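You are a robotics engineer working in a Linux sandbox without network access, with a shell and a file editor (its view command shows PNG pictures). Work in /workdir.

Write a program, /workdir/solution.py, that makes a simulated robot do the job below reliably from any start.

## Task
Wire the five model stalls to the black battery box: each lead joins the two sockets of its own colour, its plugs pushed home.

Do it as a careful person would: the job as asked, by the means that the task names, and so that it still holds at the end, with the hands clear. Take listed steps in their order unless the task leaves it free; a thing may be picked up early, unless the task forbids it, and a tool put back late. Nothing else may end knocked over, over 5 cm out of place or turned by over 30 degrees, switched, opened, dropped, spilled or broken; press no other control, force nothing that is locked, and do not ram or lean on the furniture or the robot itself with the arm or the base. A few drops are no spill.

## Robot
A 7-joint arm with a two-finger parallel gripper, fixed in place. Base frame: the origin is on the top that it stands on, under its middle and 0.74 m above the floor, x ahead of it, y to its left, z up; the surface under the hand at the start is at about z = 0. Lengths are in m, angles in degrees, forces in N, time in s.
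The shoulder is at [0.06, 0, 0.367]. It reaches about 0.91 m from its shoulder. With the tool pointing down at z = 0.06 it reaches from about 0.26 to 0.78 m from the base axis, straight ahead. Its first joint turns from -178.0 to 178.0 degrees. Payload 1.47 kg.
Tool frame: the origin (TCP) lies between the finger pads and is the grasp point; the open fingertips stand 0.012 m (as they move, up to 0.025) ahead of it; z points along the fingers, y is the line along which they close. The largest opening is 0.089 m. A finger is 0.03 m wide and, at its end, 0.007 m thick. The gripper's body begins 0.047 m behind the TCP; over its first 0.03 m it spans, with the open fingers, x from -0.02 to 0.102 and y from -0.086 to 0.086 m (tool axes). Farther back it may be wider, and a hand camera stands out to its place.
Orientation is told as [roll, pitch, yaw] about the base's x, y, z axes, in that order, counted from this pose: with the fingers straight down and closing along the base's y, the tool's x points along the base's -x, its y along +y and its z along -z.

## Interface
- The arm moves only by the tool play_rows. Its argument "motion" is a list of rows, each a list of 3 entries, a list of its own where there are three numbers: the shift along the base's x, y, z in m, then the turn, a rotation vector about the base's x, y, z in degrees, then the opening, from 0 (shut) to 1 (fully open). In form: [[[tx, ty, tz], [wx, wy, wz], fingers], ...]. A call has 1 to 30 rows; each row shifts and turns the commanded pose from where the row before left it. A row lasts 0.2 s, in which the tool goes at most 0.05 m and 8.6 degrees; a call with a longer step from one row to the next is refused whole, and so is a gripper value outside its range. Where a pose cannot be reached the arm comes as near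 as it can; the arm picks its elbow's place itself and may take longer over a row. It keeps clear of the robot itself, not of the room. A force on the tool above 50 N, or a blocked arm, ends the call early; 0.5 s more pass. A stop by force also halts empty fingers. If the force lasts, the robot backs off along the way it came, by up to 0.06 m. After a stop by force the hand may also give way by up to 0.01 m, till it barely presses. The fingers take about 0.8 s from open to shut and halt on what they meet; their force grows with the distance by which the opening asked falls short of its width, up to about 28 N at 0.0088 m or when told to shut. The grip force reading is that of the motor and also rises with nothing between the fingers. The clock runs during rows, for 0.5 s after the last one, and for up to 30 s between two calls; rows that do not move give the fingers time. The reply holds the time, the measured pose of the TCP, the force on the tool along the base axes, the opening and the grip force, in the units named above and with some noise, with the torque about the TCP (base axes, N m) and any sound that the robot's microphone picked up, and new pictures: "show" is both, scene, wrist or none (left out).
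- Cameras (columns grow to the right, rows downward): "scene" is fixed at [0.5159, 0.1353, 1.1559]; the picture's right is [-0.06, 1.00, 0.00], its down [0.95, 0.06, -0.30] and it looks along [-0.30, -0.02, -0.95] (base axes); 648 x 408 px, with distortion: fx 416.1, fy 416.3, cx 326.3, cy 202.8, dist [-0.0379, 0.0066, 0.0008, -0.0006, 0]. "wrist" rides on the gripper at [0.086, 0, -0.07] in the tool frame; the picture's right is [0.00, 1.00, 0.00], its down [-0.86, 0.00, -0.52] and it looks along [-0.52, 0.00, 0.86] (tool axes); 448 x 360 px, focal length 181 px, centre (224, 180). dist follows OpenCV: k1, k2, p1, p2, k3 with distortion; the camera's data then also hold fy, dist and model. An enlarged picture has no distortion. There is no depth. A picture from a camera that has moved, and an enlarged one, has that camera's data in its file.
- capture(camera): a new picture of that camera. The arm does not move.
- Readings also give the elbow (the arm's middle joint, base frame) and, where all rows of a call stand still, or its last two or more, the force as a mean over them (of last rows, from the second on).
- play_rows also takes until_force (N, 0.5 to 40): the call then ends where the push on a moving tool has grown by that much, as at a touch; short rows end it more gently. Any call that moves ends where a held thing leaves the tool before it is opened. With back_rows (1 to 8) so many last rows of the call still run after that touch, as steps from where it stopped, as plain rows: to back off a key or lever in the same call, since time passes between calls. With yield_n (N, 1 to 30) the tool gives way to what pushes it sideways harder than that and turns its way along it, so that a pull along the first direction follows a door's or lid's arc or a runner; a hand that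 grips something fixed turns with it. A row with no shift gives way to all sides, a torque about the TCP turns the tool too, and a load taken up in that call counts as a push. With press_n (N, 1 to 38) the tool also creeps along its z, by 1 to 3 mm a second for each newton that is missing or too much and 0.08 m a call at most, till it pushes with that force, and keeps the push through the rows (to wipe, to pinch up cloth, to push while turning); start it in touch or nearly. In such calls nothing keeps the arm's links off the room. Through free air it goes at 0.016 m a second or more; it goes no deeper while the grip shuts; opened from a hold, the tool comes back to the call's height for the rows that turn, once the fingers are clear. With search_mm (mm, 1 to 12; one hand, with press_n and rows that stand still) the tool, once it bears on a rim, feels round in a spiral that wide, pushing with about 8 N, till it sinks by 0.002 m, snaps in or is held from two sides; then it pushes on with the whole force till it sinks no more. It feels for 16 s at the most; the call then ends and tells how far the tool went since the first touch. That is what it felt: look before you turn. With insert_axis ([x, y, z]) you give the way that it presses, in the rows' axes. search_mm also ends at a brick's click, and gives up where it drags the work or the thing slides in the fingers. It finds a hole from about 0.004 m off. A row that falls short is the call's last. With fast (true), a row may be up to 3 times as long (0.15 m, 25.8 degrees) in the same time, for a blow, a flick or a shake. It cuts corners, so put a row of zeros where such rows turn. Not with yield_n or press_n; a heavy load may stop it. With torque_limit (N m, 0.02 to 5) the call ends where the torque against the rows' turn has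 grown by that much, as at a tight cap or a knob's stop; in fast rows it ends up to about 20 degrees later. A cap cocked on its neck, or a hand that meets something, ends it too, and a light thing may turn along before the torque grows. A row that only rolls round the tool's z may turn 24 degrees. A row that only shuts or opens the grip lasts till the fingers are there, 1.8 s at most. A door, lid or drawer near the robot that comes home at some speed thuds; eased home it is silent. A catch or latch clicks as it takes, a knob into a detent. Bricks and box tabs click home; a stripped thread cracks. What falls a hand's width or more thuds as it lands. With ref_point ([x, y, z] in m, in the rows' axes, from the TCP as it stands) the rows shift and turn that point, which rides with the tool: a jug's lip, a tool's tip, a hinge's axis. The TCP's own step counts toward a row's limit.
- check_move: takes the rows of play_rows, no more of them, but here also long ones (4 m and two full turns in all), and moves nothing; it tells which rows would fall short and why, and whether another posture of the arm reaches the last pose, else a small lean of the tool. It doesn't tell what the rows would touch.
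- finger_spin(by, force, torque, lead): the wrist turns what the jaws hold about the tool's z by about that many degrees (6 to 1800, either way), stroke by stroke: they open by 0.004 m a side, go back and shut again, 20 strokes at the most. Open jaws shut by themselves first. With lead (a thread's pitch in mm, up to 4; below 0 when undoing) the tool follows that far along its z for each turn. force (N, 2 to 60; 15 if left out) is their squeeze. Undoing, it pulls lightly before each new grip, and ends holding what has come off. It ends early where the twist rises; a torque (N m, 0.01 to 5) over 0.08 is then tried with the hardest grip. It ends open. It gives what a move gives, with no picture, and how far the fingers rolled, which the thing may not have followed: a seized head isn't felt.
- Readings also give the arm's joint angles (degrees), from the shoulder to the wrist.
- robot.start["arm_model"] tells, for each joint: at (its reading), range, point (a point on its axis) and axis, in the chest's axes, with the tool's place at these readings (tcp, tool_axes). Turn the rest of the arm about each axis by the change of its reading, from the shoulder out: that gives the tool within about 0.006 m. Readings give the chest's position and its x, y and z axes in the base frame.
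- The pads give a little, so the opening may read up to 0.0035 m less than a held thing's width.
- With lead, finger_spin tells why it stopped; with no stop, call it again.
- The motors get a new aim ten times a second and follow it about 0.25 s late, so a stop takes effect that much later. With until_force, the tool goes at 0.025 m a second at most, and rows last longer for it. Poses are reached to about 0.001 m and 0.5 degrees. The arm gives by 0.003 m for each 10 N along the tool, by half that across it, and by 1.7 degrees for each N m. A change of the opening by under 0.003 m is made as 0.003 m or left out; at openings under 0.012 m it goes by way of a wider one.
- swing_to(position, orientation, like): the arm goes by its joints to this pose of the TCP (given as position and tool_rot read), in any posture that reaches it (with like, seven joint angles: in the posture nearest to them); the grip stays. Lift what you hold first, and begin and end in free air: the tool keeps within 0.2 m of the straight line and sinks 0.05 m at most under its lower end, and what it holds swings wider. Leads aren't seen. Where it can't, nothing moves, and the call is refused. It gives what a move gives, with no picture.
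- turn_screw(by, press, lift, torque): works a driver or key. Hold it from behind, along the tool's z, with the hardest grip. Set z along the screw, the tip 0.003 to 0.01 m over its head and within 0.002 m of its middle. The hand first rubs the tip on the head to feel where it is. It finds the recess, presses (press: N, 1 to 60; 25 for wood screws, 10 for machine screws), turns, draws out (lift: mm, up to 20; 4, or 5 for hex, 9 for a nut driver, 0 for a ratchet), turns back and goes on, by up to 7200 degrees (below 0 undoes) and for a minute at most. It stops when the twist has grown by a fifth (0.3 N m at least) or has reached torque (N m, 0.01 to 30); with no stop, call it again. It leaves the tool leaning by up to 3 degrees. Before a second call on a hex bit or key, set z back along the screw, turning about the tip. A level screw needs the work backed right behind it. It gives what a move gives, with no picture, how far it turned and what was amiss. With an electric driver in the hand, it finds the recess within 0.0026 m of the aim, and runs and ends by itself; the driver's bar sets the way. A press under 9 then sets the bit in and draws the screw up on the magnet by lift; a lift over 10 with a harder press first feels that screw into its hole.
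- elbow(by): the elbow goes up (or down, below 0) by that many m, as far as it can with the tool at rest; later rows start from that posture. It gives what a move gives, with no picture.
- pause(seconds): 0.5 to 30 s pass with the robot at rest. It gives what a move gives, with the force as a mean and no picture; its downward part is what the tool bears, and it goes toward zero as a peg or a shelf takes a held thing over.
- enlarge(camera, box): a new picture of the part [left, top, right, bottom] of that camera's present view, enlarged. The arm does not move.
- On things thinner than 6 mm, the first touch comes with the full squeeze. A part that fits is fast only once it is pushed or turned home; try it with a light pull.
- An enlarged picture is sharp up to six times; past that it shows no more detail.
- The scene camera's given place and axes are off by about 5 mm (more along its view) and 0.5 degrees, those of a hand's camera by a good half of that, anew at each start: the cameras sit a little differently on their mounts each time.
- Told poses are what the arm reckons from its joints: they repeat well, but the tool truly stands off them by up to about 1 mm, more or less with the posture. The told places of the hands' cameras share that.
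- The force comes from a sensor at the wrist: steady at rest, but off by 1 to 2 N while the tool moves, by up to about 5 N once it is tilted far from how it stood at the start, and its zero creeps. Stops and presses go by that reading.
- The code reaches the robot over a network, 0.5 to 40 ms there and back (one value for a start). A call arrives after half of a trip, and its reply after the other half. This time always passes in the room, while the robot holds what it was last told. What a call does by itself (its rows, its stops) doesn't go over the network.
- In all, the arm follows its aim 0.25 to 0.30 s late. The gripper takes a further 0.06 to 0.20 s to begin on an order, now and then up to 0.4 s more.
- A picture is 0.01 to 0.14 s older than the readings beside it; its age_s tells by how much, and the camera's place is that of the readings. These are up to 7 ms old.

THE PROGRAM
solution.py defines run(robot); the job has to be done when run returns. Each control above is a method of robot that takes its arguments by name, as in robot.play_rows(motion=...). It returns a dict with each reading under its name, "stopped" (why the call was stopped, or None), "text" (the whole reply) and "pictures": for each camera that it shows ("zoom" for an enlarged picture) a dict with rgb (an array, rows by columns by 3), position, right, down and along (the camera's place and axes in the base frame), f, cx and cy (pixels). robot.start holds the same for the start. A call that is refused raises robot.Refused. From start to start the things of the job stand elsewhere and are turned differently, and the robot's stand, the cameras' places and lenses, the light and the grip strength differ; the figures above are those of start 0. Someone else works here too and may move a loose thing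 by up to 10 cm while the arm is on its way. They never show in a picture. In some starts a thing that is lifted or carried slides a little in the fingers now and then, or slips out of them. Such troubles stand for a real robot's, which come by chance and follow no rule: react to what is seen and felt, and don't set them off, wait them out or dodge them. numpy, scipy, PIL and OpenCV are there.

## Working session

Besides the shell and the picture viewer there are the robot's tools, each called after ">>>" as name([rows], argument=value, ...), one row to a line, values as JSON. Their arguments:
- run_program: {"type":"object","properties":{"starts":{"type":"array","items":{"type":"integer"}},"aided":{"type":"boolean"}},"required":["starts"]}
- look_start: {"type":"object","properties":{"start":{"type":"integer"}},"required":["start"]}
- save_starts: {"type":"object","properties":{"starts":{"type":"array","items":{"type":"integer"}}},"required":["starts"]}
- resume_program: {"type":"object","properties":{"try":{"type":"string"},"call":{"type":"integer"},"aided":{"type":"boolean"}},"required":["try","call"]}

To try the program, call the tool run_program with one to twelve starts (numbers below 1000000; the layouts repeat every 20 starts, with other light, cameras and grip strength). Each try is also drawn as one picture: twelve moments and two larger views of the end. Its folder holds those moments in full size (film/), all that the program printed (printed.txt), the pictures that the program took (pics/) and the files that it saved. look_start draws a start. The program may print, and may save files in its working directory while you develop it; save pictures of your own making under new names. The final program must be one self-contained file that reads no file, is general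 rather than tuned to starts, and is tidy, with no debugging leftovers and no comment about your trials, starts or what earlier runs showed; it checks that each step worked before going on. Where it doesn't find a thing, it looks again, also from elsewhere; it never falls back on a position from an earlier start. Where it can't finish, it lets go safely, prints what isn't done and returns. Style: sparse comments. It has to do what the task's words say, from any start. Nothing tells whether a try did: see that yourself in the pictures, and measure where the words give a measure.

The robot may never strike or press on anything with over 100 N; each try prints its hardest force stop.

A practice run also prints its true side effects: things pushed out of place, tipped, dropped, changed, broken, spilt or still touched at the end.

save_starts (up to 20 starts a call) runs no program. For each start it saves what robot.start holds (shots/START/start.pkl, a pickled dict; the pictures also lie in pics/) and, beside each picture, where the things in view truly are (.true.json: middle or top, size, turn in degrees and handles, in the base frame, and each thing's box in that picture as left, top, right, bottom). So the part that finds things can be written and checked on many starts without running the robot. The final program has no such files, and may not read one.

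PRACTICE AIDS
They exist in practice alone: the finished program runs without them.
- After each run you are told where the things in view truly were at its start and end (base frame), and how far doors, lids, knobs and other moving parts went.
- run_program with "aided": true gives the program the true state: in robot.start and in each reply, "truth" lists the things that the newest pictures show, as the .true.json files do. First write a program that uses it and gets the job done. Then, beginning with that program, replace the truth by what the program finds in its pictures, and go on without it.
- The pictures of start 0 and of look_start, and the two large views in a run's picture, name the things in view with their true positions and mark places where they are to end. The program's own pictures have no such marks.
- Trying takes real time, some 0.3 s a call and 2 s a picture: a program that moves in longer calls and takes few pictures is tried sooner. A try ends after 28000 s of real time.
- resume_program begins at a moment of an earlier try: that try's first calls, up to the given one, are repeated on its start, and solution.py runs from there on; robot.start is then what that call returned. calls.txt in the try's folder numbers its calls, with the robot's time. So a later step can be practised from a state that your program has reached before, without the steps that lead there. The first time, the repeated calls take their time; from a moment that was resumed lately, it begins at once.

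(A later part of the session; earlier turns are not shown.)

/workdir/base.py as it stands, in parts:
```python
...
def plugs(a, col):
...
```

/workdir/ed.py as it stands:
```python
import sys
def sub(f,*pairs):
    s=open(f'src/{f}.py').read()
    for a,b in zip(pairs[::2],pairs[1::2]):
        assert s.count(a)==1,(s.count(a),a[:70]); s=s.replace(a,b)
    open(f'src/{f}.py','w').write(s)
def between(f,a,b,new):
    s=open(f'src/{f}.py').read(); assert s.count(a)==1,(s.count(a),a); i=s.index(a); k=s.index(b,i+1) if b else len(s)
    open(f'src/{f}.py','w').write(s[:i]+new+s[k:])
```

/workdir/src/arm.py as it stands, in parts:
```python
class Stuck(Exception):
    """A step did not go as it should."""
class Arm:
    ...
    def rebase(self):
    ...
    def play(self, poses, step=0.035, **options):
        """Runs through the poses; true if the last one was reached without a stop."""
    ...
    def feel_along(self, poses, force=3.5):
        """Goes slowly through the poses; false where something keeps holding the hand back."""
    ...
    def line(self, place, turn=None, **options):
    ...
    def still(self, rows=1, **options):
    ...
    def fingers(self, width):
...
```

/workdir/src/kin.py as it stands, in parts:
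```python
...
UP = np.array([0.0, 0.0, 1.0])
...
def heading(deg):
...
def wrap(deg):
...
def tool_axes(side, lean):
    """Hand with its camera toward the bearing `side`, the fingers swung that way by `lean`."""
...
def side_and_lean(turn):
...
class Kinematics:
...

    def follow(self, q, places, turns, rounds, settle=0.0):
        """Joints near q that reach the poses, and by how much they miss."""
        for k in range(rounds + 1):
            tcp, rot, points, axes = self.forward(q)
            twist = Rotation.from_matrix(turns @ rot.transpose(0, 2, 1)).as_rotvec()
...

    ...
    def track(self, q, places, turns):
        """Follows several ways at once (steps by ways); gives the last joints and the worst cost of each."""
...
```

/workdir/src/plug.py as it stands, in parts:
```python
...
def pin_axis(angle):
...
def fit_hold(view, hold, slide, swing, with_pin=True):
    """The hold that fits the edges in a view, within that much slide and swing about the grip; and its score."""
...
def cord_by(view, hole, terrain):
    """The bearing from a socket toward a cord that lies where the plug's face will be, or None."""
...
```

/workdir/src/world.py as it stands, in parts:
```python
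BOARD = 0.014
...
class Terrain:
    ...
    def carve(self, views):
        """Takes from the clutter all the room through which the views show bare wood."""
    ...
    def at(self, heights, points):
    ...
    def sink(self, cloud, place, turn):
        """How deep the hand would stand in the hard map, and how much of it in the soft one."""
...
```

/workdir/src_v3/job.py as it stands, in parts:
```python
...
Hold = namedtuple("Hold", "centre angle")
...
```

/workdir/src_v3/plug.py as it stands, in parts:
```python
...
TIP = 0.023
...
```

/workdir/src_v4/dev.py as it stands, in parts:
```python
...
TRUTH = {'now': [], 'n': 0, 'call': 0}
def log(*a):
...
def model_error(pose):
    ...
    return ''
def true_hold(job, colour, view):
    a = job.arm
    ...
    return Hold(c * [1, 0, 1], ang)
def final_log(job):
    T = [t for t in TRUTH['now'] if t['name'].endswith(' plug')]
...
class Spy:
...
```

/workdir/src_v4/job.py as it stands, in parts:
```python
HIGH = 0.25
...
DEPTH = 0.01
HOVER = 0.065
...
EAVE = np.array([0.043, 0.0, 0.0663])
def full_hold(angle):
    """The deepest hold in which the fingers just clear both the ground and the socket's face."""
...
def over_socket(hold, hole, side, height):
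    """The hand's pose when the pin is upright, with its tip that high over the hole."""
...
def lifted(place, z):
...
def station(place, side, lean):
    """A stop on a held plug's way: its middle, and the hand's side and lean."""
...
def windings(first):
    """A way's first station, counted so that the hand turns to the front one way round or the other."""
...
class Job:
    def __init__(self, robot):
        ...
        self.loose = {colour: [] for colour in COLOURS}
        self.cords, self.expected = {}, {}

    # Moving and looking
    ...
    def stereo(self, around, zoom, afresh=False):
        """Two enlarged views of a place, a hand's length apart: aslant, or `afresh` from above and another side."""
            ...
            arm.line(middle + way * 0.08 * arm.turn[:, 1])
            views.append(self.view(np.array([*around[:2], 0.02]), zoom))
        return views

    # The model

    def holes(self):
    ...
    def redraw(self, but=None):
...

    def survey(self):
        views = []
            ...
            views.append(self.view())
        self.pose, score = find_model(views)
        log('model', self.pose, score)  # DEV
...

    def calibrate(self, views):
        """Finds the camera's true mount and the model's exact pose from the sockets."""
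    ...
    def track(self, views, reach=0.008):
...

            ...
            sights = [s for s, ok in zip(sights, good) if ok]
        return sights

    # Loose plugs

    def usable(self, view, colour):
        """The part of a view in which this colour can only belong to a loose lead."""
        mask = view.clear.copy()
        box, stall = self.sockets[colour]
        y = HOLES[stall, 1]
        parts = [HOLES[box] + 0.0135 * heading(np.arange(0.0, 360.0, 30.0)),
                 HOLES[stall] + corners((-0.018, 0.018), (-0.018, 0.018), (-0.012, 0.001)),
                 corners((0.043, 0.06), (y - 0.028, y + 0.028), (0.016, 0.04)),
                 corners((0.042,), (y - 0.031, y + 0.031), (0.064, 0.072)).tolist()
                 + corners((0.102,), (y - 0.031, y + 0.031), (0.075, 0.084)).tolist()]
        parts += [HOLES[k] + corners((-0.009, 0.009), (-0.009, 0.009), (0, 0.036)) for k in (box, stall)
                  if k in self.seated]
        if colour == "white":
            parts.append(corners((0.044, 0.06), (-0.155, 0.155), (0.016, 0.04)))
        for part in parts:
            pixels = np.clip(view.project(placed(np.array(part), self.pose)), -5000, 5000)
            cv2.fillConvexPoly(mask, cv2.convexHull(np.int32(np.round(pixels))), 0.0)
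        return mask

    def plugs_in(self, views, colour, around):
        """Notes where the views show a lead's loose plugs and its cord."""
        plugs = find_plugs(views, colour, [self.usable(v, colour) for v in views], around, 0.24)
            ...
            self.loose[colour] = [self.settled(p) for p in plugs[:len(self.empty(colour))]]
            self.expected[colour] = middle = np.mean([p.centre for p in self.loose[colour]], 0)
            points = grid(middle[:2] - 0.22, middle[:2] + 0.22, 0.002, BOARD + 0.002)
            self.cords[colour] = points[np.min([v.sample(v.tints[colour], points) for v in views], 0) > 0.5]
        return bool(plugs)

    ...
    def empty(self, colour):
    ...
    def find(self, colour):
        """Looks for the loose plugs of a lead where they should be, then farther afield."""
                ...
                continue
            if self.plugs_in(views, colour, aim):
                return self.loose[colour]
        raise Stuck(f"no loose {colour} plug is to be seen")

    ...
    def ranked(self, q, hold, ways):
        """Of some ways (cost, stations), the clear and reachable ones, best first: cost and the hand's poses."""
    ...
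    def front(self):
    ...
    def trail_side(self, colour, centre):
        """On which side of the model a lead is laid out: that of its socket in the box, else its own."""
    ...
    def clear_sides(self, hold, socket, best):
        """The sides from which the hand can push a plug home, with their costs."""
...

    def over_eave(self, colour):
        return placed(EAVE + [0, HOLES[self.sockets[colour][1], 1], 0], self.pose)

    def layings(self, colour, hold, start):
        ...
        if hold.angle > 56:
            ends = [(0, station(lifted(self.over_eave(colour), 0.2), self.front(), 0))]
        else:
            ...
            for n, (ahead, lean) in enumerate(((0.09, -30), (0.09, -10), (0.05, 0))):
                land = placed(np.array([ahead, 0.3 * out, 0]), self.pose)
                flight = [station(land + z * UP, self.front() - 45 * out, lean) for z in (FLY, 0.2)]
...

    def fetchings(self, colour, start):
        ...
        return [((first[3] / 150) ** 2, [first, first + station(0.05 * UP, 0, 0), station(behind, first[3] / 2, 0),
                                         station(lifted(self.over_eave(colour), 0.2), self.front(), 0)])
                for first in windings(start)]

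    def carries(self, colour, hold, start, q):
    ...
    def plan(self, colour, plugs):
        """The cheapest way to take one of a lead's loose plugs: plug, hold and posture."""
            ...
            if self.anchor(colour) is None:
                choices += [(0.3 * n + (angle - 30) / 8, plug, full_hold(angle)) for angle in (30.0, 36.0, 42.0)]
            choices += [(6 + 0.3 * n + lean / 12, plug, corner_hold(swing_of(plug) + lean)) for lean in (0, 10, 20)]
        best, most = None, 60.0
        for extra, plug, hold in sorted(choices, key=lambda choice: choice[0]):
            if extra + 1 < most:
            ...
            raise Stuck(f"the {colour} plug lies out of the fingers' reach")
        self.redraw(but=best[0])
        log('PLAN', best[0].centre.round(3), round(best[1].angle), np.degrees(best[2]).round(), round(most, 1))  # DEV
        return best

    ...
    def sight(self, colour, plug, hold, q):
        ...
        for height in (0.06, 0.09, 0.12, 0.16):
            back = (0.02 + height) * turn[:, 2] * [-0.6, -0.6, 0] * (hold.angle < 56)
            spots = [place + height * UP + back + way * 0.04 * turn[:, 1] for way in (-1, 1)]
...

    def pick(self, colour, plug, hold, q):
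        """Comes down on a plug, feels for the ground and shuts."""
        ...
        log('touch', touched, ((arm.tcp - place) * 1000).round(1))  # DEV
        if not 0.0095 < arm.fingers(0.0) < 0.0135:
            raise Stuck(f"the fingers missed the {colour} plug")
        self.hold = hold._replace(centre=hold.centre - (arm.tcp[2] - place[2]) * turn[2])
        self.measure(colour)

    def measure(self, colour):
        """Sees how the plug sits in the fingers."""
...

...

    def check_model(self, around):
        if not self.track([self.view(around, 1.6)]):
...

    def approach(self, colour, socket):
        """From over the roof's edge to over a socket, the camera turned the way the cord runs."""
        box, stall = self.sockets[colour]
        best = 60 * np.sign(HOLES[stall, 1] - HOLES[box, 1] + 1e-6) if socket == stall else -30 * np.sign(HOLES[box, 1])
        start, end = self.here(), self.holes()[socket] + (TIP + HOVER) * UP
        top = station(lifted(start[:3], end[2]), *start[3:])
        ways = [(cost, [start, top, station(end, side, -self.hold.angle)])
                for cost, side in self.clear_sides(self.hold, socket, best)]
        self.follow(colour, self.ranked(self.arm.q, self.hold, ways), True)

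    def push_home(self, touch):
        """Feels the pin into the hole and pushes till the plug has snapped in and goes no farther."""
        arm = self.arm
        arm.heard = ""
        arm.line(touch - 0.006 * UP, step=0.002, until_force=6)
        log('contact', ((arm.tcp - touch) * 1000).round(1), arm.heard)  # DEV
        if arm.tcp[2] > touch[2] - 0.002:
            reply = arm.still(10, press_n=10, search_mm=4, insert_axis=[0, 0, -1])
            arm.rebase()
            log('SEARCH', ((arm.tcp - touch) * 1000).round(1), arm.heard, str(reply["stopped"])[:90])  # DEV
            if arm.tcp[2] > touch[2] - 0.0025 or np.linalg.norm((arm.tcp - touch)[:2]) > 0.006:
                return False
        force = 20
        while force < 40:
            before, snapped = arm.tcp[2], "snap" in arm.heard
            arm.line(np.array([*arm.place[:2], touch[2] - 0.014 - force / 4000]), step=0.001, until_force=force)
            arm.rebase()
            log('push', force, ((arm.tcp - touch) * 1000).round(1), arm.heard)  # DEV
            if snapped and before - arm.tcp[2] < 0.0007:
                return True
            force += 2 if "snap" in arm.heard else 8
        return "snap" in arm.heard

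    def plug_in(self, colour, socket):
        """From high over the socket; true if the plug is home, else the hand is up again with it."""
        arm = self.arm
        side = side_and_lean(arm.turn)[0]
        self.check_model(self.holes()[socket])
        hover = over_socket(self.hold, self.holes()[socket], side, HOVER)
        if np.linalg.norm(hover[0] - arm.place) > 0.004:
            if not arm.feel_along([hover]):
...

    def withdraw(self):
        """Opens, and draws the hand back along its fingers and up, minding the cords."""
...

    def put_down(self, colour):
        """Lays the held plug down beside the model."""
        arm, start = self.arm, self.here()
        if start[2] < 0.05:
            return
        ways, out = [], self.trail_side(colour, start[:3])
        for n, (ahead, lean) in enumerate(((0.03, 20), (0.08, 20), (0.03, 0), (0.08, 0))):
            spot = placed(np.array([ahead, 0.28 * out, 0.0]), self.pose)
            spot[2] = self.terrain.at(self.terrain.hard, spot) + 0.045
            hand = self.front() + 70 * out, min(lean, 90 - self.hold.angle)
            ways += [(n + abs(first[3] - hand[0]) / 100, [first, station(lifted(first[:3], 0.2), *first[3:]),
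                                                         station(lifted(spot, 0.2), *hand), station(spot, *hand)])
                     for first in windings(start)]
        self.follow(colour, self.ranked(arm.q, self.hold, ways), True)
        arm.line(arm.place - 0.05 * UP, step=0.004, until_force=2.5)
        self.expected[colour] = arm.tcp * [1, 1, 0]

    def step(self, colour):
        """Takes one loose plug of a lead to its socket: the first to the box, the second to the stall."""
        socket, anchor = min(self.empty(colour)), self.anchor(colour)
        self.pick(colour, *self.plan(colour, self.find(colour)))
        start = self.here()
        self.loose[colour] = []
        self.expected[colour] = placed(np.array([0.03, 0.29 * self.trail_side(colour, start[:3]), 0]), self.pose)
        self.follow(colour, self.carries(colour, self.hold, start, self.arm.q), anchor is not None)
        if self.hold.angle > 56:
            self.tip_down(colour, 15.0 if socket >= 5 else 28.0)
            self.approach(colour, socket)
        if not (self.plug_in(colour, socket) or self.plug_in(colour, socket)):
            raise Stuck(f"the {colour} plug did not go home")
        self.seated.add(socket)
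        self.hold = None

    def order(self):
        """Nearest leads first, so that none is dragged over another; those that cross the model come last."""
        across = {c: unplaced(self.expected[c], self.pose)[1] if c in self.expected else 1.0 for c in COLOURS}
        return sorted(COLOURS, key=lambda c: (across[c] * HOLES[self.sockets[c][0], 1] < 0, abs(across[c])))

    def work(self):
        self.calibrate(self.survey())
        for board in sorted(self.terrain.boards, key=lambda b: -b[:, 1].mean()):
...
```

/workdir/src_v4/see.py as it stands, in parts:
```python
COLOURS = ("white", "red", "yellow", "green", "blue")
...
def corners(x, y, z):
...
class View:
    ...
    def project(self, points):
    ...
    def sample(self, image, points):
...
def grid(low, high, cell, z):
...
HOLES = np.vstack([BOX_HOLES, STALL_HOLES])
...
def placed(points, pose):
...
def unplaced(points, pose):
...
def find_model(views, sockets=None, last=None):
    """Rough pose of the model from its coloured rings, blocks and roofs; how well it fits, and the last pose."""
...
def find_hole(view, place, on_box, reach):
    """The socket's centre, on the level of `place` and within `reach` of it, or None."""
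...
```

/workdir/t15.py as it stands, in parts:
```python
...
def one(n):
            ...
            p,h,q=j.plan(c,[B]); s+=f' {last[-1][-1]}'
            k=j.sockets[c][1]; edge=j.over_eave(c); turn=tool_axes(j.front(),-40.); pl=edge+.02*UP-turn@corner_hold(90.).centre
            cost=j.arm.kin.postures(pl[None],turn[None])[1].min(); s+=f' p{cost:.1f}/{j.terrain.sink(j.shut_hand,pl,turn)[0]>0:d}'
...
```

```bash
cd /workdir && cat > e2.py <<'EOF'
exec(open('ed.py').read())
sub('job','''        self.cords, self.expected = {}, {}
''','''        self.expected, self.tried = {}, []
''',
'self.pose, score = find_model(views)','self.pose, score, _ = find_model(views)',
'''            views.append(self.view(np.array([*around[:2], 0.02]), zoom))
        return views
''','''            views.append(self.view(np.array([*around[:2], 0.02]), zoom))
        self.terrain.carve(views)
        self.redraw()
        return views
''',
'''    def survey(self):''','''    def clear(self, poses, margin=0.001):
        return all(self.terrain.sink(self.shut_hand, *pose)[0] < -margin for pose in poses)

    def survey(self):''',
'''        return sights

    # Loose plugs
''','''        return sights

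    def check_model(self, views):
        """Follows the model, should it have been moved; gives the sockets that were seen."""
        pose, score, stays = find_model(views, self.sockets, self.pose)
        if score > max(1.15 * stays + 0.02, 0.12):
            log('NOTE moved', round(score, 2), round(stays, 2), model_error(pose))  # DEV
            self.pose = pose
            self.track(views, 0.012)
        sights = self.track(views)
        self.redraw()
        return sights

    def look_at_model(self, around):
        view = self.view(around, 1.6)
        if not self.check_model([view]) and not self.check_model([view, self.view()]):
            log('LOST MODEL')  # DEV

    # Loose plugs
''',
'''        for part in parts:
            pixels = np.clip(view.project(placed(np.array(part), self.pose)), -5000, 5000)
''','''        plate = corners((-0.05, 0.135), (-0.14, 0.215), (0.06, 0.1))
        for part in [placed(np.array(part), self.pose) for part in parts] + [plate]:
            pixels = np.clip(view.project(part), -5000, 5000)
''',
'"""Notes where the views show a lead\'s loose plugs and its cord."""','"""Notes where the views show a lead\'s loose plugs."""',
'''            self.expected[colour] = middle = np.mean([p.centre for p in self.loose[colour]], 0)
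            points = grid(middle[:2] - 0.22, middle[:2] + 0.22, 0.002, BOARD + 0.002)
            self.cords[colour] = points[np.min([v.sample(v.tints[colour], points) for v in views], 0) > 0.5]
''','''            self.expected[colour] = np.mean([p.centre for p in self.loose[colour]], 0)
''',
'''            if self.plugs_in(views, colour, aim):
                return''','''            if np.linalg.norm(aim[:2] - self.pose[:2]) < 0.2:
                self.check_model(views)
            if self.plugs_in(views, colour, aim):
                return''',
'''    def over_eave(self, colour):
        return placed(EAVE + [0, HOLES[self.sockets[colour][1], 1], 0], self.pose)
''','''    def eave(self):
        """The front edge of a roof: that of the empty stall nearest to the model's middle."""
        across = min((HOLES[k, 1] for k in range(5, 10) if k not in self.seated), key=abs)
        return placed(EAVE + [0, across, 0], self.pose)

    def tipping(self, lean, goal):
        """The hand's poses that bring the pin down before a roof's edge, under it, and swing the grip round it."""
        out, grip, poses = heading(self.front()), self.hold.centre - 0.013 * pin_axis(self.hold.angle), []
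        for swing, lean in np.linspace([self.hold.angle + lean + 12, lean], [-1, -6 - goal], 7):
            turn = tool_axes(self.front(), lean)
            poses.append((self.eave() - 0.031 * tool_axes(self.front(), swing)[:, 2] - turn @ grip, turn))
        return [(poses[0][0] - 0.012 * out + z * UP, poses[0][1]) for z in (0.045, 0.02, 0)] + poses
''',
'ends = [(0, station(lifted(self.over_eave(colour), 0.2), self.front(), 0))]','ends = [(0, station(lifted(self.eave(), 0.2), self.front(), 0))]',
'station(lifted(self.over_eave(colour), 0.2), self.front(), 0)])','station(lifted(self.eave(), 0.2), self.front(), 0)])',
'np.array([ahead, 0.3 * out, 0])','np.array([ahead, 0.275 * out, 0])',
'(0.3 * n + (angle - 30) / 8, plug, full_hold(angle)) for angle in (30.0, 36.0, 42.0)','(0.3 * n + abs(angle - 30) / 5, plug, full_hold(angle)) for angle in (30.0, 27.0, 36.0)',
'''        best, most = None, 60.0
''','''        choices = [(extra + sum(3 + 6 * (abs(hold.angle - angle) < 7) for centre, angle in self.tried
                                if np.linalg.norm(centre - plug.centre) < 0.012), plug, hold)
                   for extra, plug, hold in choices]
        best, most = None, 80.0
''',
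'''        self.redraw(but=best[0])
''','''        self.redraw(but=best[0])
        self.tried.append((best[0].centre, best[1].angle))
''',
'back = (0.02 + height) * turn','back = (0.06 + height) * turn',
'''        if not 0.0095 < arm.fingers(0.0) < 0.0135:
            raise Stuck(f"the fingers missed the {colour} plug")
        self.hold = hold._replace(centre=hold.centre - (arm.tcp[2] - place[2]) * turn[2])
        self.measure(colour)
''','''        if not 0.0095 < arm.fingers(0.0) < 0.019:
            raise Stuck(f"the fingers missed the {colour} plug")
        self.hold = hold._replace(centre=hold.centre - (arm.tcp[2] - place[2]) * turn[2])
        self.loose[colour] = []
        self.redraw()
        if arm.opening > 0.0135:
            raise Stuck(f"the {colour} plug does not lie flat in the fingers")
        self.measure(colour, 1.6)
''')
between('job','    def measure(self','    def follow(self','''    def measure(self, colour, swing=4.0):
        """Sees how the plug sits in the fingers, where it may have swung about that far; gives the view."""
        arm = self.arm
        if arm.opening < 0.009:
            raise Stuck(f"the {colour} plug slipped out of the fingers")
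        view = self.view(arm.tcp + arm.axes @ (self.hold.centre + 0.003 * pin_axis(self.hold.angle)), 3.3)
        near, near_score = fit_hold(view, self.hold, 0.003, swing)
        far, far_score = fit_hold(view, self.hold, 0.009, 35.0)
        prior = self.hold  # DEV
        if far_score > max(0.45, near_score + 0.05):
            self.hold = far
        elif near_score > 0.4:
            self.hold = near
        log_hold(self, colour, prior, near, near_score, far, far_score)  # DEV
        return view

''')
between('job','    def check_model(self, around)','    def approach(self','''    def bring(self, colour, ways):
        """Takes the held plug from where it is to the best of some stations, by way of their height."""
        start = self.here()
        ways = [(cost, [start, station(lifted(start[:3], end[2]), *start[3:]), end]) for cost, end in ways]
        self.follow(colour, self.ranked(self.arm.q, self.hold, ways), True)

    def tip_down(self, colour, goal):
        """Turns the plug in the fingers till it points nearly along them, by pushing its pin against a roof's edge."""
        arm = self.arm
        self.look_at_model(self.eave())
        leans = [max(lean, 15.0 - self.hold.angle) for lean in (-40.0, -30.0, -20.0, -10.0)]
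        firsts = [(self.tipping(lean, goal)[0], lean) for lean in leans if self.clear(self.tipping(lean, goal))]
        self.bring(colour, [(lean / 5, station(place + turn @ self.hold.centre, self.front(), lean))
                            for (place, turn), lean in firsts])
        self.measure(colour)
        self.track([self.view(self.eave(), 1.6)])
        poses = self.tipping(side_and_lean(arm.turn)[1], goal)
        if not (arm.feel_along(poses[1:3]) and arm.line(poses[3][0], step=0.003, until_force=5)):
            log('NOTE early touch', arm.state['ft_force'])  # DEV
            arm.play([(arm.place - 0.012 * heading(self.front()) + z * UP, arm.turn) for z in (0, 0.04)], step=0.008)
        else:
            arm.play(poses[4:], step=0.003, until_force=10)
            log('PIVOT', arm.state['ft_force'], arm.state['stopped'] is not None)  # DEV
            grip = self.hold.centre - 0.013 * pin_axis(self.hold.angle)
            x, _, z = (self.eave() - arm.tcp) @ arm.axes - grip
            angle = min(self.hold.angle, np.degrees(np.arctan2(x, z)) - 2)
            self.hold = Hold(grip + 0.013 * pin_axis(angle), angle)
            back = 0.008 * tool_axes(self.front(), angle + side_and_lean(arm.turn)[1] - 120)[:, 2]
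            arm.play([(arm.place + back, arm.turn), (arm.place + back + 0.035 * UP, arm.turn)], step=0.008)
        self.measure(colour, 12.0)

''')
between('job','    def approach(self','    def withdraw(self','''    def approach(self, colour, socket):
        """To over a socket, the camera turned the way the cord runs."""
        box, stall = self.sockets[colour]
        best = 60 * np.sign(HOLES[stall, 1] - HOLES[box, 1] + 1e-6) if socket == stall else -30 * np.sign(HOLES[box, 1])
        end = self.holes()[socket] + (TIP + HOVER) * UP
        self.bring(colour, [(cost, station(end, side, -self.hold.angle))
                            for cost, side in self.clear_sides(self.hold, socket, best)])

    def aim(self, socket, height):
        return over_socket(self.hold, self.holes()[socket], side_and_lean(self.arm.turn)[0], height)

    def line_up(self, colour, socket):
        """Brings the pin upright and high over the socket, in a hold that leaves room to push it home."""
        arm, goal = self.arm, 15.0 if socket >= 5 else 26.0
        for _ in range(8):
            if self.hold.angle > (goal + 14):
                self.tip_down(colour, goal)
                if self.hold.angle > goal + 14:
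                    continue
                self.approach(colour, socket)
            self.look_at_model(self.holes()[socket])
            self.measure(colour)
            hover = self.aim(socket, HOVER)
            if self.hold.angle > goal + 14:
                continue
            if not self.clear([self.aim(socket, -DEPTH)], 0.0):
                self.approach(colour, socket)
            elif np.linalg.norm(hover[0] - arm.place) < 0.008:
                return
            elif not arm.feel_along([hover]):
                break
        raise Stuck(f"the {colour} plug cannot be brought upright over its socket")

    def come_down(self, socket):
        """Lowers the pin to just over the hole. Circling on the way sheds the cords that hang there."""
        touch, turn = self.aim(socket, 0.0)
        way = [touch + HOVER * UP, touch + 0.03 * UP]
        if len(self.seated) > 1:
            turns = np.arange(0.0, 2300.0, 60.0)
            axis = touch + np.maximum(0.005, HOVER - turns / 32000)[:, None] * UP
            way[1:] = [next((p for p in middle + np.outer([0.016, 0.011, 0.006], heading(a))
                             if self.clear([(p + 0.003 * heading(a), turn)], 0.002) and self.pin_clear(p, turn)), middle)
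                       for middle, a in zip(axis, turns)]
        if not self.arm.play([(place, turn) for place in way + [touch + 0.005 * UP]], step=0.02):
            raise Stuck("the hand was stopped over the socket")

    def pin_clear(self, place, turn):
        tip = place + turn @ (self.hold.centre + TIP * pin_axis(self.hold.angle))
        return self.terrain.at(self.terrain.hard, tip + 0.011 * heading(np.arange(0.0, 360.0, 30.0))).max() < tip[2]

    def sweep(self, socket, toward):
        """Pushes a cord off a socket with the pin."""
        arm, way = self.arm, heading(toward)
        touch, turn = self.aim(socket, 0.0)
        reach = 0.0
        while reach < 0.027 and self.clear([(touch + (reach + 0.006) * way, turn)]) and self.pin_clear(
                touch + (reach + 0.003) * way + 0.002 * UP, turn):
            reach += 0.003
        start = touch - 0.0065 * way
        arm.line(start + 0.006 * UP, turn)
        arm.line(start - 0.003 * UP, step=0.001, until_force=2.5)
        low = np.clip(arm.tcp[2] - touch[2] + 0.0008, -0.001, 0.0018) * UP
        log('NOTE sweep', round(toward), round(reach * 1000), ((arm.tcp[2] - touch[2]) * 1000).round(1))  # DEV
        arm.line(start + low)
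        arm.line(touch + reach * way + low, step=0.004, until_force=4)
        arm.play([(touch + low + 0.0005 * UP, turn), (touch + 0.005 * UP, turn)], step=0.006)

    def push_home(self, touch, turn):
        """Feels the pin into the hole and pushes; gives how deep it went if the plug snapped in, else None."""
        arm = self.arm
        arm.line(touch + 0.003 * UP, turn)
        arm.line(2 * touch + 0.005 * UP - arm.tcp)
        arm.rebase()
        arm.heard = ""
        arm.line(arm.place - 0.009 * UP, step=0.001, until_force=4)
        log('contact', ((arm.tcp - touch) * 1000).round(1), arm.heard)  # DEV
        if arm.tcp[2] > touch[2] - 0.0022:
            touch = np.array([*touch[:2], arm.tcp[2] + 0.0002])
            reply = arm.still(10, press_n=9, search_mm=4, insert_axis=[0, 0, -1])
            arm.rebase()
            log('SEARCH', ((arm.tcp - touch) * 1000).round(1), arm.heard, str(reply["stopped"])[:90])  # DEV
            if arm.tcp[2] > touch[2] - 0.0015 or np.linalg.norm((arm.tcp - touch)[:2]) > 0.0048:
                return None
        force = 18
        while force < 40:
            before, snapped = arm.tcp[2], "snap" in arm.heard
            arm.line(np.array([*arm.place[:2], touch[2] - 0.012 - force / 3500]), step=0.001, until_force=force)
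            arm.rebase()
            log('push', force, ((arm.tcp - touch) * 1000).round(1), arm.heard)  # DEV
            if snapped and before - arm.tcp[2] < 0.0005:
                break
            if "snap" not in arm.heard and arm.tcp[2] < touch[2] - 0.012:
                break
            force += 4 if "snap" in arm.heard else 7
        return touch[2] - arm.tcp[2] if "snap" in arm.heard else None

    def plug_in(self, colour, socket):
        """From anywhere over the model; true if the plug is home, else the hand is up again with it."""
        arm = self.arm
        self.line_up(colour, socket)
        self.come_down(socket)
        swept = None
        for n in range(4):
            view = self.measure(colour)
            self.track([view], 0.004)
            toward = cord_by(view, self.holes()[socket], self.terrain)
            if toward is None or n == 3:
                break
            swept = toward + 180 if n == 2 and abs(wrap(toward - swept)) < 60 else toward
            self.sweep(socket, swept)
        touch, turn = self.aim(socket, 0.0)
        if not self.clear([(touch - DEPTH * UP, turn)], -0.002):
            arm.line(touch + HOVER * UP, step=0.01)
            return False
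        depth = self.push_home(touch, turn)
        log('DEPTH', depth and round(depth * 1000, 1), seat_truth(self, colour, socket))  # DEV
        if depth is None:
            arm.line(arm.place + 0.025 * UP, step=0.003)
            arm.line(touch + HOVER * UP, step=0.01)
            self.measure(colour, 12.0)
        return depth is not None

''')
between('job','    def put_down(self','','''    def put_down(self, colour):
        """Lays the held plug down beside the model."""
        arm, start = self.arm, self.here()
        ways, out = [], self.trail_side(colour, start[:3])
        for n, (ahead, lean) in enumerate(((0.03, 20), (0.08, 20), (0.03, 0), (0.08, 0))):
            spot = placed(np.array([ahead, 0.25 * out, 0.0]), self.pose)
            spot[2] = self.terrain.at(self.terrain.hard, spot) + 0.045
            hand = self.front() + 70 * out, min(lean, 90 - self.hold.angle)
            ways += [(n + abs(first[3] - hand[0]) / 100, [first, station(lifted(first[:3], 0.2), *first[3:]),
                                                         station(lifted(spot, 0.2), *hand), station(spot, *hand)])
                     for first in windings(start)]
        self.follow(colour, self.ranked(arm.q, self.hold, ways), True)
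        arm.line(arm.place - 0.05 * UP, step=0.004, until_force=2.5)

    def let_go(self, colour):
        """Leaves a plug that did not get home on the table, and takes the hand away."""
        arm = self.arm
        if self.hold and arm.opening > 0.009:
            try:
                self.put_down(colour)
            except Stuck as trouble:
                log('STUCK2', trouble)  # DEV
                print(trouble)
                self.set_down()
            self.expected[colour] = arm.tcp * [1, 1, 0]
        if arm.place[2] < HIGH - 0.005 or arm.grip == 0:
            self.withdraw()

    def set_down(self):
        """Lowers the held plug where it is, as far as there is room."""
        arm, drop = self.arm, 0.0
        while self.clear([(arm.place - (drop + 0.005) * UP, arm.turn)], 0.003):
            drop += 0.005
        arm.line(arm.place - drop * UP, step=0.004, until_force=2.5)

    def step(self, colour):
        """Takes one loose plug of a lead to its socket: the first to the box, the second to the stall."""
        socket, anchor = min(self.empty(colour)), self.anchor(colour)
        self.pick(colour, *self.plan(colour, self.find(colour)))
        start = self.here()
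        self.follow(colour, self.carries(colour, self.hold, start, self.arm.q), anchor is not None)
        self.expected[colour] = placed(np.array([0.03, 0.27 * self.trail_side(colour, start[:3]), 0]), self.pose)
        if not any(self.plug_in(colour, socket) for _ in range(3)):
            raise Stuck(f"the {colour} plug did not go home")
        self.seated.add(socket)
        self.hold = None
        self.redraw()

    def order(self):
        """Nearest leads first, so that none is dragged over another; those that cross the model come last."""
        across = {c: unplaced(self.expected[c], self.pose)[1] if c in self.expected else 1.0 for c in COLOURS}
        return sorted(COLOURS, key=lambda c: (across[c] * HOLES[self.sockets[c][0], 1] < 0, abs(across[c])))

    def find_leads(self):
        for board in sorted(self.terrain.boards, key=lambda b: -b[:, 1].mean()):
            middle = np.array([*board.mean(0), 0.0])
            for afresh in (False, True):
                views = self.stereo(middle, 1.6, afresh)
                for colour in COLOURS:
                    if len(self.loose[colour]) < 2:
                        self.plugs_in(views, colour, middle)
                here = [c for c in self.expected if np.linalg.norm(self.expected[c] - middle) < 0.2]
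                if len(here) >= round(cv2.contourArea(np.float32(board)) / 0.025):
                    break

    def wire(self, colour):
        failures = 0
        while self.empty(colour) and failures < 3:
            log('=====', colour, self.empty(colour), self.arm.state['time'])  # DEV
            try:
                self.step(colour)
            except Stuck as trouble:
                failures += 1
                print(trouble)
                log('STUCK', trouble)  # DEV
                self.robot.enlarge(camera='scene', box=[130, 120, 500, 340])  # DEV
            self.let_go(colour)

    def inspect(self):
        """Looks at the model from two places, and takes a socket for empty where no plug stands in it."""
        views = self.stereo(placed(np.array([-0.03, 0, 0]), self.pose), 1.8, afresh=True)
        self.check_model(views)
        for colour, sockets in self.sockets.items():
            for k in self.seated.intersection(sockets):
                body = self.holes()[k] + np.outer(np.linspace(0.012, 0.026, 8), UP)
                shares = [v.sample(v.tints[colour], body).mean() for v in views if v.sample(v.clear, body).min() > 0.5]
                bare = [find_hole(v, self.holes()[k], k < 5, 0.003) is not None for v in views]
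                log('inspect', colour, k, np.round(shares, 2), bare)  # DEV
                if shares and (all(bare) or max(shares) < 0.15):
                    log('NOTE gone', colour, k)  # DEV
                    self.seated.discard(k)
        self.redraw()

    def work(self):
        self.calibrate(self.survey())
        self.find_leads()
        for _ in range(3):
            for colour in self.order():
                self.wire(colour)
            self.inspect()
            final_log(self)  # DEV
            if len(self.seated) == len(HOLES):
                return


def run(robot):
    robot = Spy(robot)  # DEV
    job = Job(robot)
    try:
        job.work()
    except (Stuck, robot.Refused) as trouble:
        print(trouble)
        if job.hold:
            job.set_down()
        job.withdraw()
    except Exception:  # DEV
        import traceback; log('CRASH', traceback.format_exc()); print('CRASH')  # DEV
    missing = [c for c in COLOURS if c not in job.sockets or job.empty(c)]
    print("Not wired: " + ", ".join(missing) if missing else "All five leads are wired.")
''')
between('dev','def true_hold','def final_log','''def log_hold(job, colour, prior, near, ns, far, fs):
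    a = job.arm; h = job.hold; f = lambda h: f"({h.centre[0]*1000:.1f},{h.centre[1]*1000:.1f},{h.centre[2]*1000:.1f},{h.angle:.0f})"
    T = [t for t in TRUTH['now'] if t['name'] == colour + ' plug']; tr = ''
    side, lean = side_and_lean(a.axes)
    if T:
        t = min(T, key=lambda t: np.linalg.norm(np.array(t['centre']) - a.tcp))
        ang = min([t['tilt'] - lean, -t['tilt'] - lean], key=lambda x: abs(x - h.angle))
        c = (np.array(t['centre']) - a.tcp) @ a.axes + 0.001 * pin_axis(ang)
        d = (h.centre + TIP * pin_axis(h.angle) - c - TIP * pin_axis(ang)) * 1000
        tr = f"true{f(Hold(c, ang))} tiperr {np.hypot(d[0], d[2]):.1f} da {h.angle - ang:.0f}"
    log('  HELD', f(h), 'far' if h is far else 'near' if h is near else 'prior', f'{ns:.2f} {fs:.2f}', tr, 'prior', f(prior), 'near', f(near), 'far', f(far), 'lean', round(lean), 'side', round(side), 'pic', TRUTH['n'] - 1)
def seat_truth(job, colour, k):
    a = job.arm
    view = job.view(a.tcp + a.axes @ job.hold.centre, 3.3)
    h, s = fit_hold(view, job.hold, 0.006, 6, False)
    est = (a.tcp + a.axes @ h.centre)[2] - job.holes()[k][2] - 0.013
    d = [np.array(t['centre']) - job.holes()[k] for t in TRUTH['now'] if t['name'] == colour + ' plug']
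    d = min(d, key=lambda x: np.linalg.norm(x[:2])) if d else None
    return f"vis {est * 1000:.1f}/{s:.2f} true " + ('?' if d is None else f"{(d[2] - 0.014) * 1000:.0f}" if np.linalg.norm(d[:2]) < 0.005 else 'OUT') + f" pic {TRUTH['n'] - 1}"
''')
EOF
python3 e2.py && python3 build.py && sed -i 's/j.over_eave(c)/j.eave()/' t15.py && cat > lg.py <<'EOF'
import sys,re
r=sys.argv[1]; want=sys.argv[2:] 
blocks=open(f'runs/{r}/log.txt').read().split('=====')[1:]
for n,b in enumerate(blocks):
    if want and str(n) not in want: continue
    L=b.splitlines(); out=[f'{n}:'+L[0].strip()]
    for l in L[1:]:
        w=l.split(); num=lambda s:[float(x) for x in re.findall(r'-?\d+\.?\d*(?:e-?\d+)?',s)]
        if want:
            if not l.startswith(('grasp','ways','inspect')) and not l.startswith('  # pic'): print(re.sub(r'\s+',' ',l).replace("{'until_force': ",'u').replace('stopped in row','STOP').replace('the force on the tool changed by as much as was ask','')[:175])
            continue
        if l.startswith('PLAN'): x=num(l); out.append(f'at({x[0]:.2f},{x[1]:.2f},{x[2]:.3f})a{x[3]:.0f}')
        elif l.startswith('SIGHT'): out.append('s'+w[w.index('slope')+1]+'/'+w[w.index('slope')+2])
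        elif l.startswith('  HELD'):
            x=num(l); s=f'h{x[3]:.0f}'+{'far':'F','near':'','prior':'P'}[w[2]]
            if 'tiperr' in w:
                e,da=float(w[w.index('tiperr')+1]),float(w[w.index('da')+1])
                if e>2 or abs(da)>4: s+=f'[e{e:.0f},{da:+.0f}]'
            out.append(s)
        elif l.startswith('PIVOT'): out.append('PIV%.0f'%num(l)[0]+'!'*('True' in l))
        elif l.startswith('track'):
            m=re.search(r'merr\[(.*?)\]',l); e=max(map(abs,num(m.group(1)))) if m else 0
            if e>2: out.append(f'merr{e:.0f}')
        elif l.startswith('contact'): out.append('c%.1f'%num(l)[2])
        elif l.startswith('SEARCH'): x=num(l); out.append(f'S({x[0]:.0f},{x[1]:.0f},{x[2]:.0f})')
        elif l.startswith('push'): x=num(l); out.append(f'p{x[0]:.0f}:{x[3]:.1f}'+'s'*('snap' in l))
        elif l.startswith('DEPTH'): out.append(f'=>{w[3]}T{w[5]}')
        elif l.startswith(('STUCK','HOOKED','LOST','CRASH','FINAL','NOTE')): out.append('!'+' '.join(w[1:] if l.startswith(('STUCK','NOTE')) else w).replace('the ','')[:200 if l.startswith('FINAL') else 50])
        elif 'play_' in l and 'stopped in row' in l and 'as much as' not in l and 'press_n' not in l: out.append('#'+w[1]+'HARD')
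    print(' '.join(out))
EOF
time python3 t15.py
```

```text
1591 lines
0 [ 0.23 -0.05  0.  ] | w:30/2.3 9.6 p0.0/0 s-60 | y:30/3.1 14.8 p0.0/0 s60 | r:30/2.5 12.7 p0.0/0 s60 | g:30/2.6 16.7 p0.0/0 s-60 | b:30/2.4 26.1 p0.0/0 s60 t1.1
1 [0.26 0.1  0.03] | y:30/1.1 8.4 p0.0/0 s62 | w:30/2.5 7.4 p0.0/0 s-58 | r:30/2.8 11.2 p0.0/0 s62 | g:30/2.1 15.4 p0.0/0 s-58 | b:30/2.0 12.8 p0.0/0 s62 t0.6
2 [0.28 0.1  0.  ] | w:30/0.9 7.1 p0.0/0 s-60 | y:30/1.0 8.0 p0.0/0 s60 | r:30/2.6 10.9 p0.0/0 s60 | g:30/3.5 15.1 p0.0/0 s-60 | b:30/1.8 12.5 p0.0/0 s60 t0.5
3 [0.31 0.   0.  ] | w:30/0.8 7.2 p0.0/0 s-60 | y:30/1.9 7.2 p0.0/0 s60 | r:30/1.6 10.8 p0.0/0 s60 | g:30/2.0 15.0 p0.0/0 s-60 | b:30/1.6 11.7 p0.0/0 s60 t0.5
4 [0.33 0.05 0.02] | w:30/0.7 6.6 p0.0/1 s-59 | y:30/0.9 6.8 p0.0/1 s61 | r:30/2.4 10.3 p0.0/1 s61 | g:30/3.7 14.5 p0.0/1 s-59 | b:30/1.5 10.4 p0.0/1 s61 t0.4
5 [ 0.23 -0.    0.  ] | w:30/2.1 9.3 p0.0/0 s-60 | y:30/3.1 11.1 p0.0/0 s60 | r:30/2.6 12.7 p0.0/0 s60 | g:30/2.8 16.9 p0.0/0 s-60 | b:30/2.5 18.7 p0.0/0 s60 t1.1
6 [ 0.26 -0.05  0.  ] | w:30/1.8 8.7 p0.0/0 s-60 | y:30/2.5 10.9 p0.0/0 s60 | r:30/2.1 11.8 p0.0/0 s60 | g:30/2.2 16.0 p0.0/0 s-60 | b:30/1.8 18.7 p0.0/0 s60 t0.9
7 [0.26 0.09 0.  ] | w:30/1.2 7.5 p0.0/0 s-60 | y:30/1.4 8.4 p0.0/0 s60 | r:30/3.0 11.3 p0.0/0 s60 | g:30/2.5 15.5 p0.0/0 s-60 | b:30/2.0 11.8 p0.0/0 s60 t0.7
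8 [ 0.31 -0.01  0.  ] | w:30/0.9 7.2 p0.0/0 s-60 | y:30/2.9 7.2 p0.0/0 s60 | r:30/1.7 10.8 p0.0/0 s60 | g:30/2.0 15.0 p0.0/0 s-60 | b:30/1.6 11.9 p0.0/0 s60 t0.6
9 [0.33 0.05 0.  ] | y:30/0.8 6.8 p0.0/0 s60 | w:30/0.9 6.6 p0.0/0 s-60 | r:30/2.4 10.3 p0.0/0 s60 | g:30/4.0 14.5 p0.0/0 s-60 | b:30/1.5 10.5 p0.0/0 s60 t0.4
10 [0.23 0.05 0.  ] | w:30/2.2 8.9 p0.0/0 s-60 | y:30/2.2 10.1 p0.0/0 s60 | r:30/2.6 12.5 p0.0/0 s60 | g:30/3.2 16.7 p0.0/0 s-60 | b:30/2.6 15.2 p0.0/0 s60 t0.9
11 [ 0.25  0.09 -0.05] | y:30/1.5 9.2 p0.0/0 s57 | w:30/1.5 7.8 p0.0/0 s-63 | r:30/3.1 11.6 p0.0/0 s57 | g:30/2.4 15.8 p0.0/0 s-63 | b:30/2.3 14.0 p0.0/0 s57 t0.8
12 [0.23 0.09 0.03] | y:30/1.6 9.5 p0.0/0 s62 | w:30/1.8 8.3 p0.0/0 s-58 | r:30/2.3 12.0 p0.0/0 s62 | g:30/3.0 16.2 p0.0/0 s-58 | b:30/2.4 13.4 p0.0/0 s62 t0.8
13 [0.31 0.05 0.  ] | w:30/0.8 7.0 p0.0/0 s-60 | y:30/0.8 7.3 p0.0/0 s60 | r:27/2.4 10.7 p0.0/0 s60 | g:30/3.8 14.9 p0.0/0 s-60 | b:30/1.6 10.9 p0.0/0 s60 t0.4
14 [0.33 0.05 0.  ] | w:30/0.7 6.6 p0.0/0 s-60 | y:30/0.8 6.8 p0.0/0 s60 | r:30/2.4 10.3 p0.0/0 s60 | g:30/2.8 14.5 p0.0/0 s-60 | b:30/1.5 10.5 p0.0/0 s60 t0.4
15 [0.23 0.   0.  ] | y:30/3.1 X | w:30/2.5 9.3 p0.0/0 s-60 | r:30/2.6 12.7 p0.0/0 s60 | g:30/3.1 16.9 p0.0/0 s-60 | b:30/2.5 13.1 p0.0/0 s60 t1.2
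16 [0.26 0.1  0.  ] | w:30/2.4 7.6 p0.0/0 s-60 | y:30/1.2 8.8 p0.0/0 s60 | r:30/3.0 11.4 p0.0/0 s60 | g:30/3.1 15.6 p0.0/0 s-60 | b:30/2.2 12.3 p0.0/0 s60 t0.7
17 [0.28 0.1  0.  ] | w:30/0.9 7.1 p0.0/0 s-60 | y:30/1.2 8.0 p0.0/0 s60 | r:30/2.6 10.9 p0.0/0 s60 | g:30/3.4 15.1 p0.0/0 s-60 | b:30/1.8 12.5 p0.0/0 s60 t0.5
18 [0.31 0.   0.  ] | w:30/0.8 7.2 p0.0/0 s-60 | y:30/3.0 7.2 p0.0/0 s60 | r:30/1.6 10.8 p0.0/0 s60 | g:30/1.9 15.0 p0.0/0 s-60 | b:30/1.6 11.7 p0.0/0 s60 t0.5
19 [ 0.28 -0.05  0.  ] | w:30/1.2 8.1 p0.0/0 s-60 | y:30/2.6 9.5 p0.0/0 s60 | r:30/1.9 11.3 p0.0/0 s60 | g:30/1.9 15.5 p0.0/0 s-60 | b:30/1.7 15.5 p0.0/0 s60 t0.7
real	0m40.207s
user	1m15.514s
sys	0m0.868s
```

```bash
cd /workdir && python3 - <<'EOF'
exec(open('ed.py').read())
sub('job','back = 0.008 * tool_axes','back = 0.01 * tool_axes')
EOF
python3 build.py
```

```text
1591 lines
```

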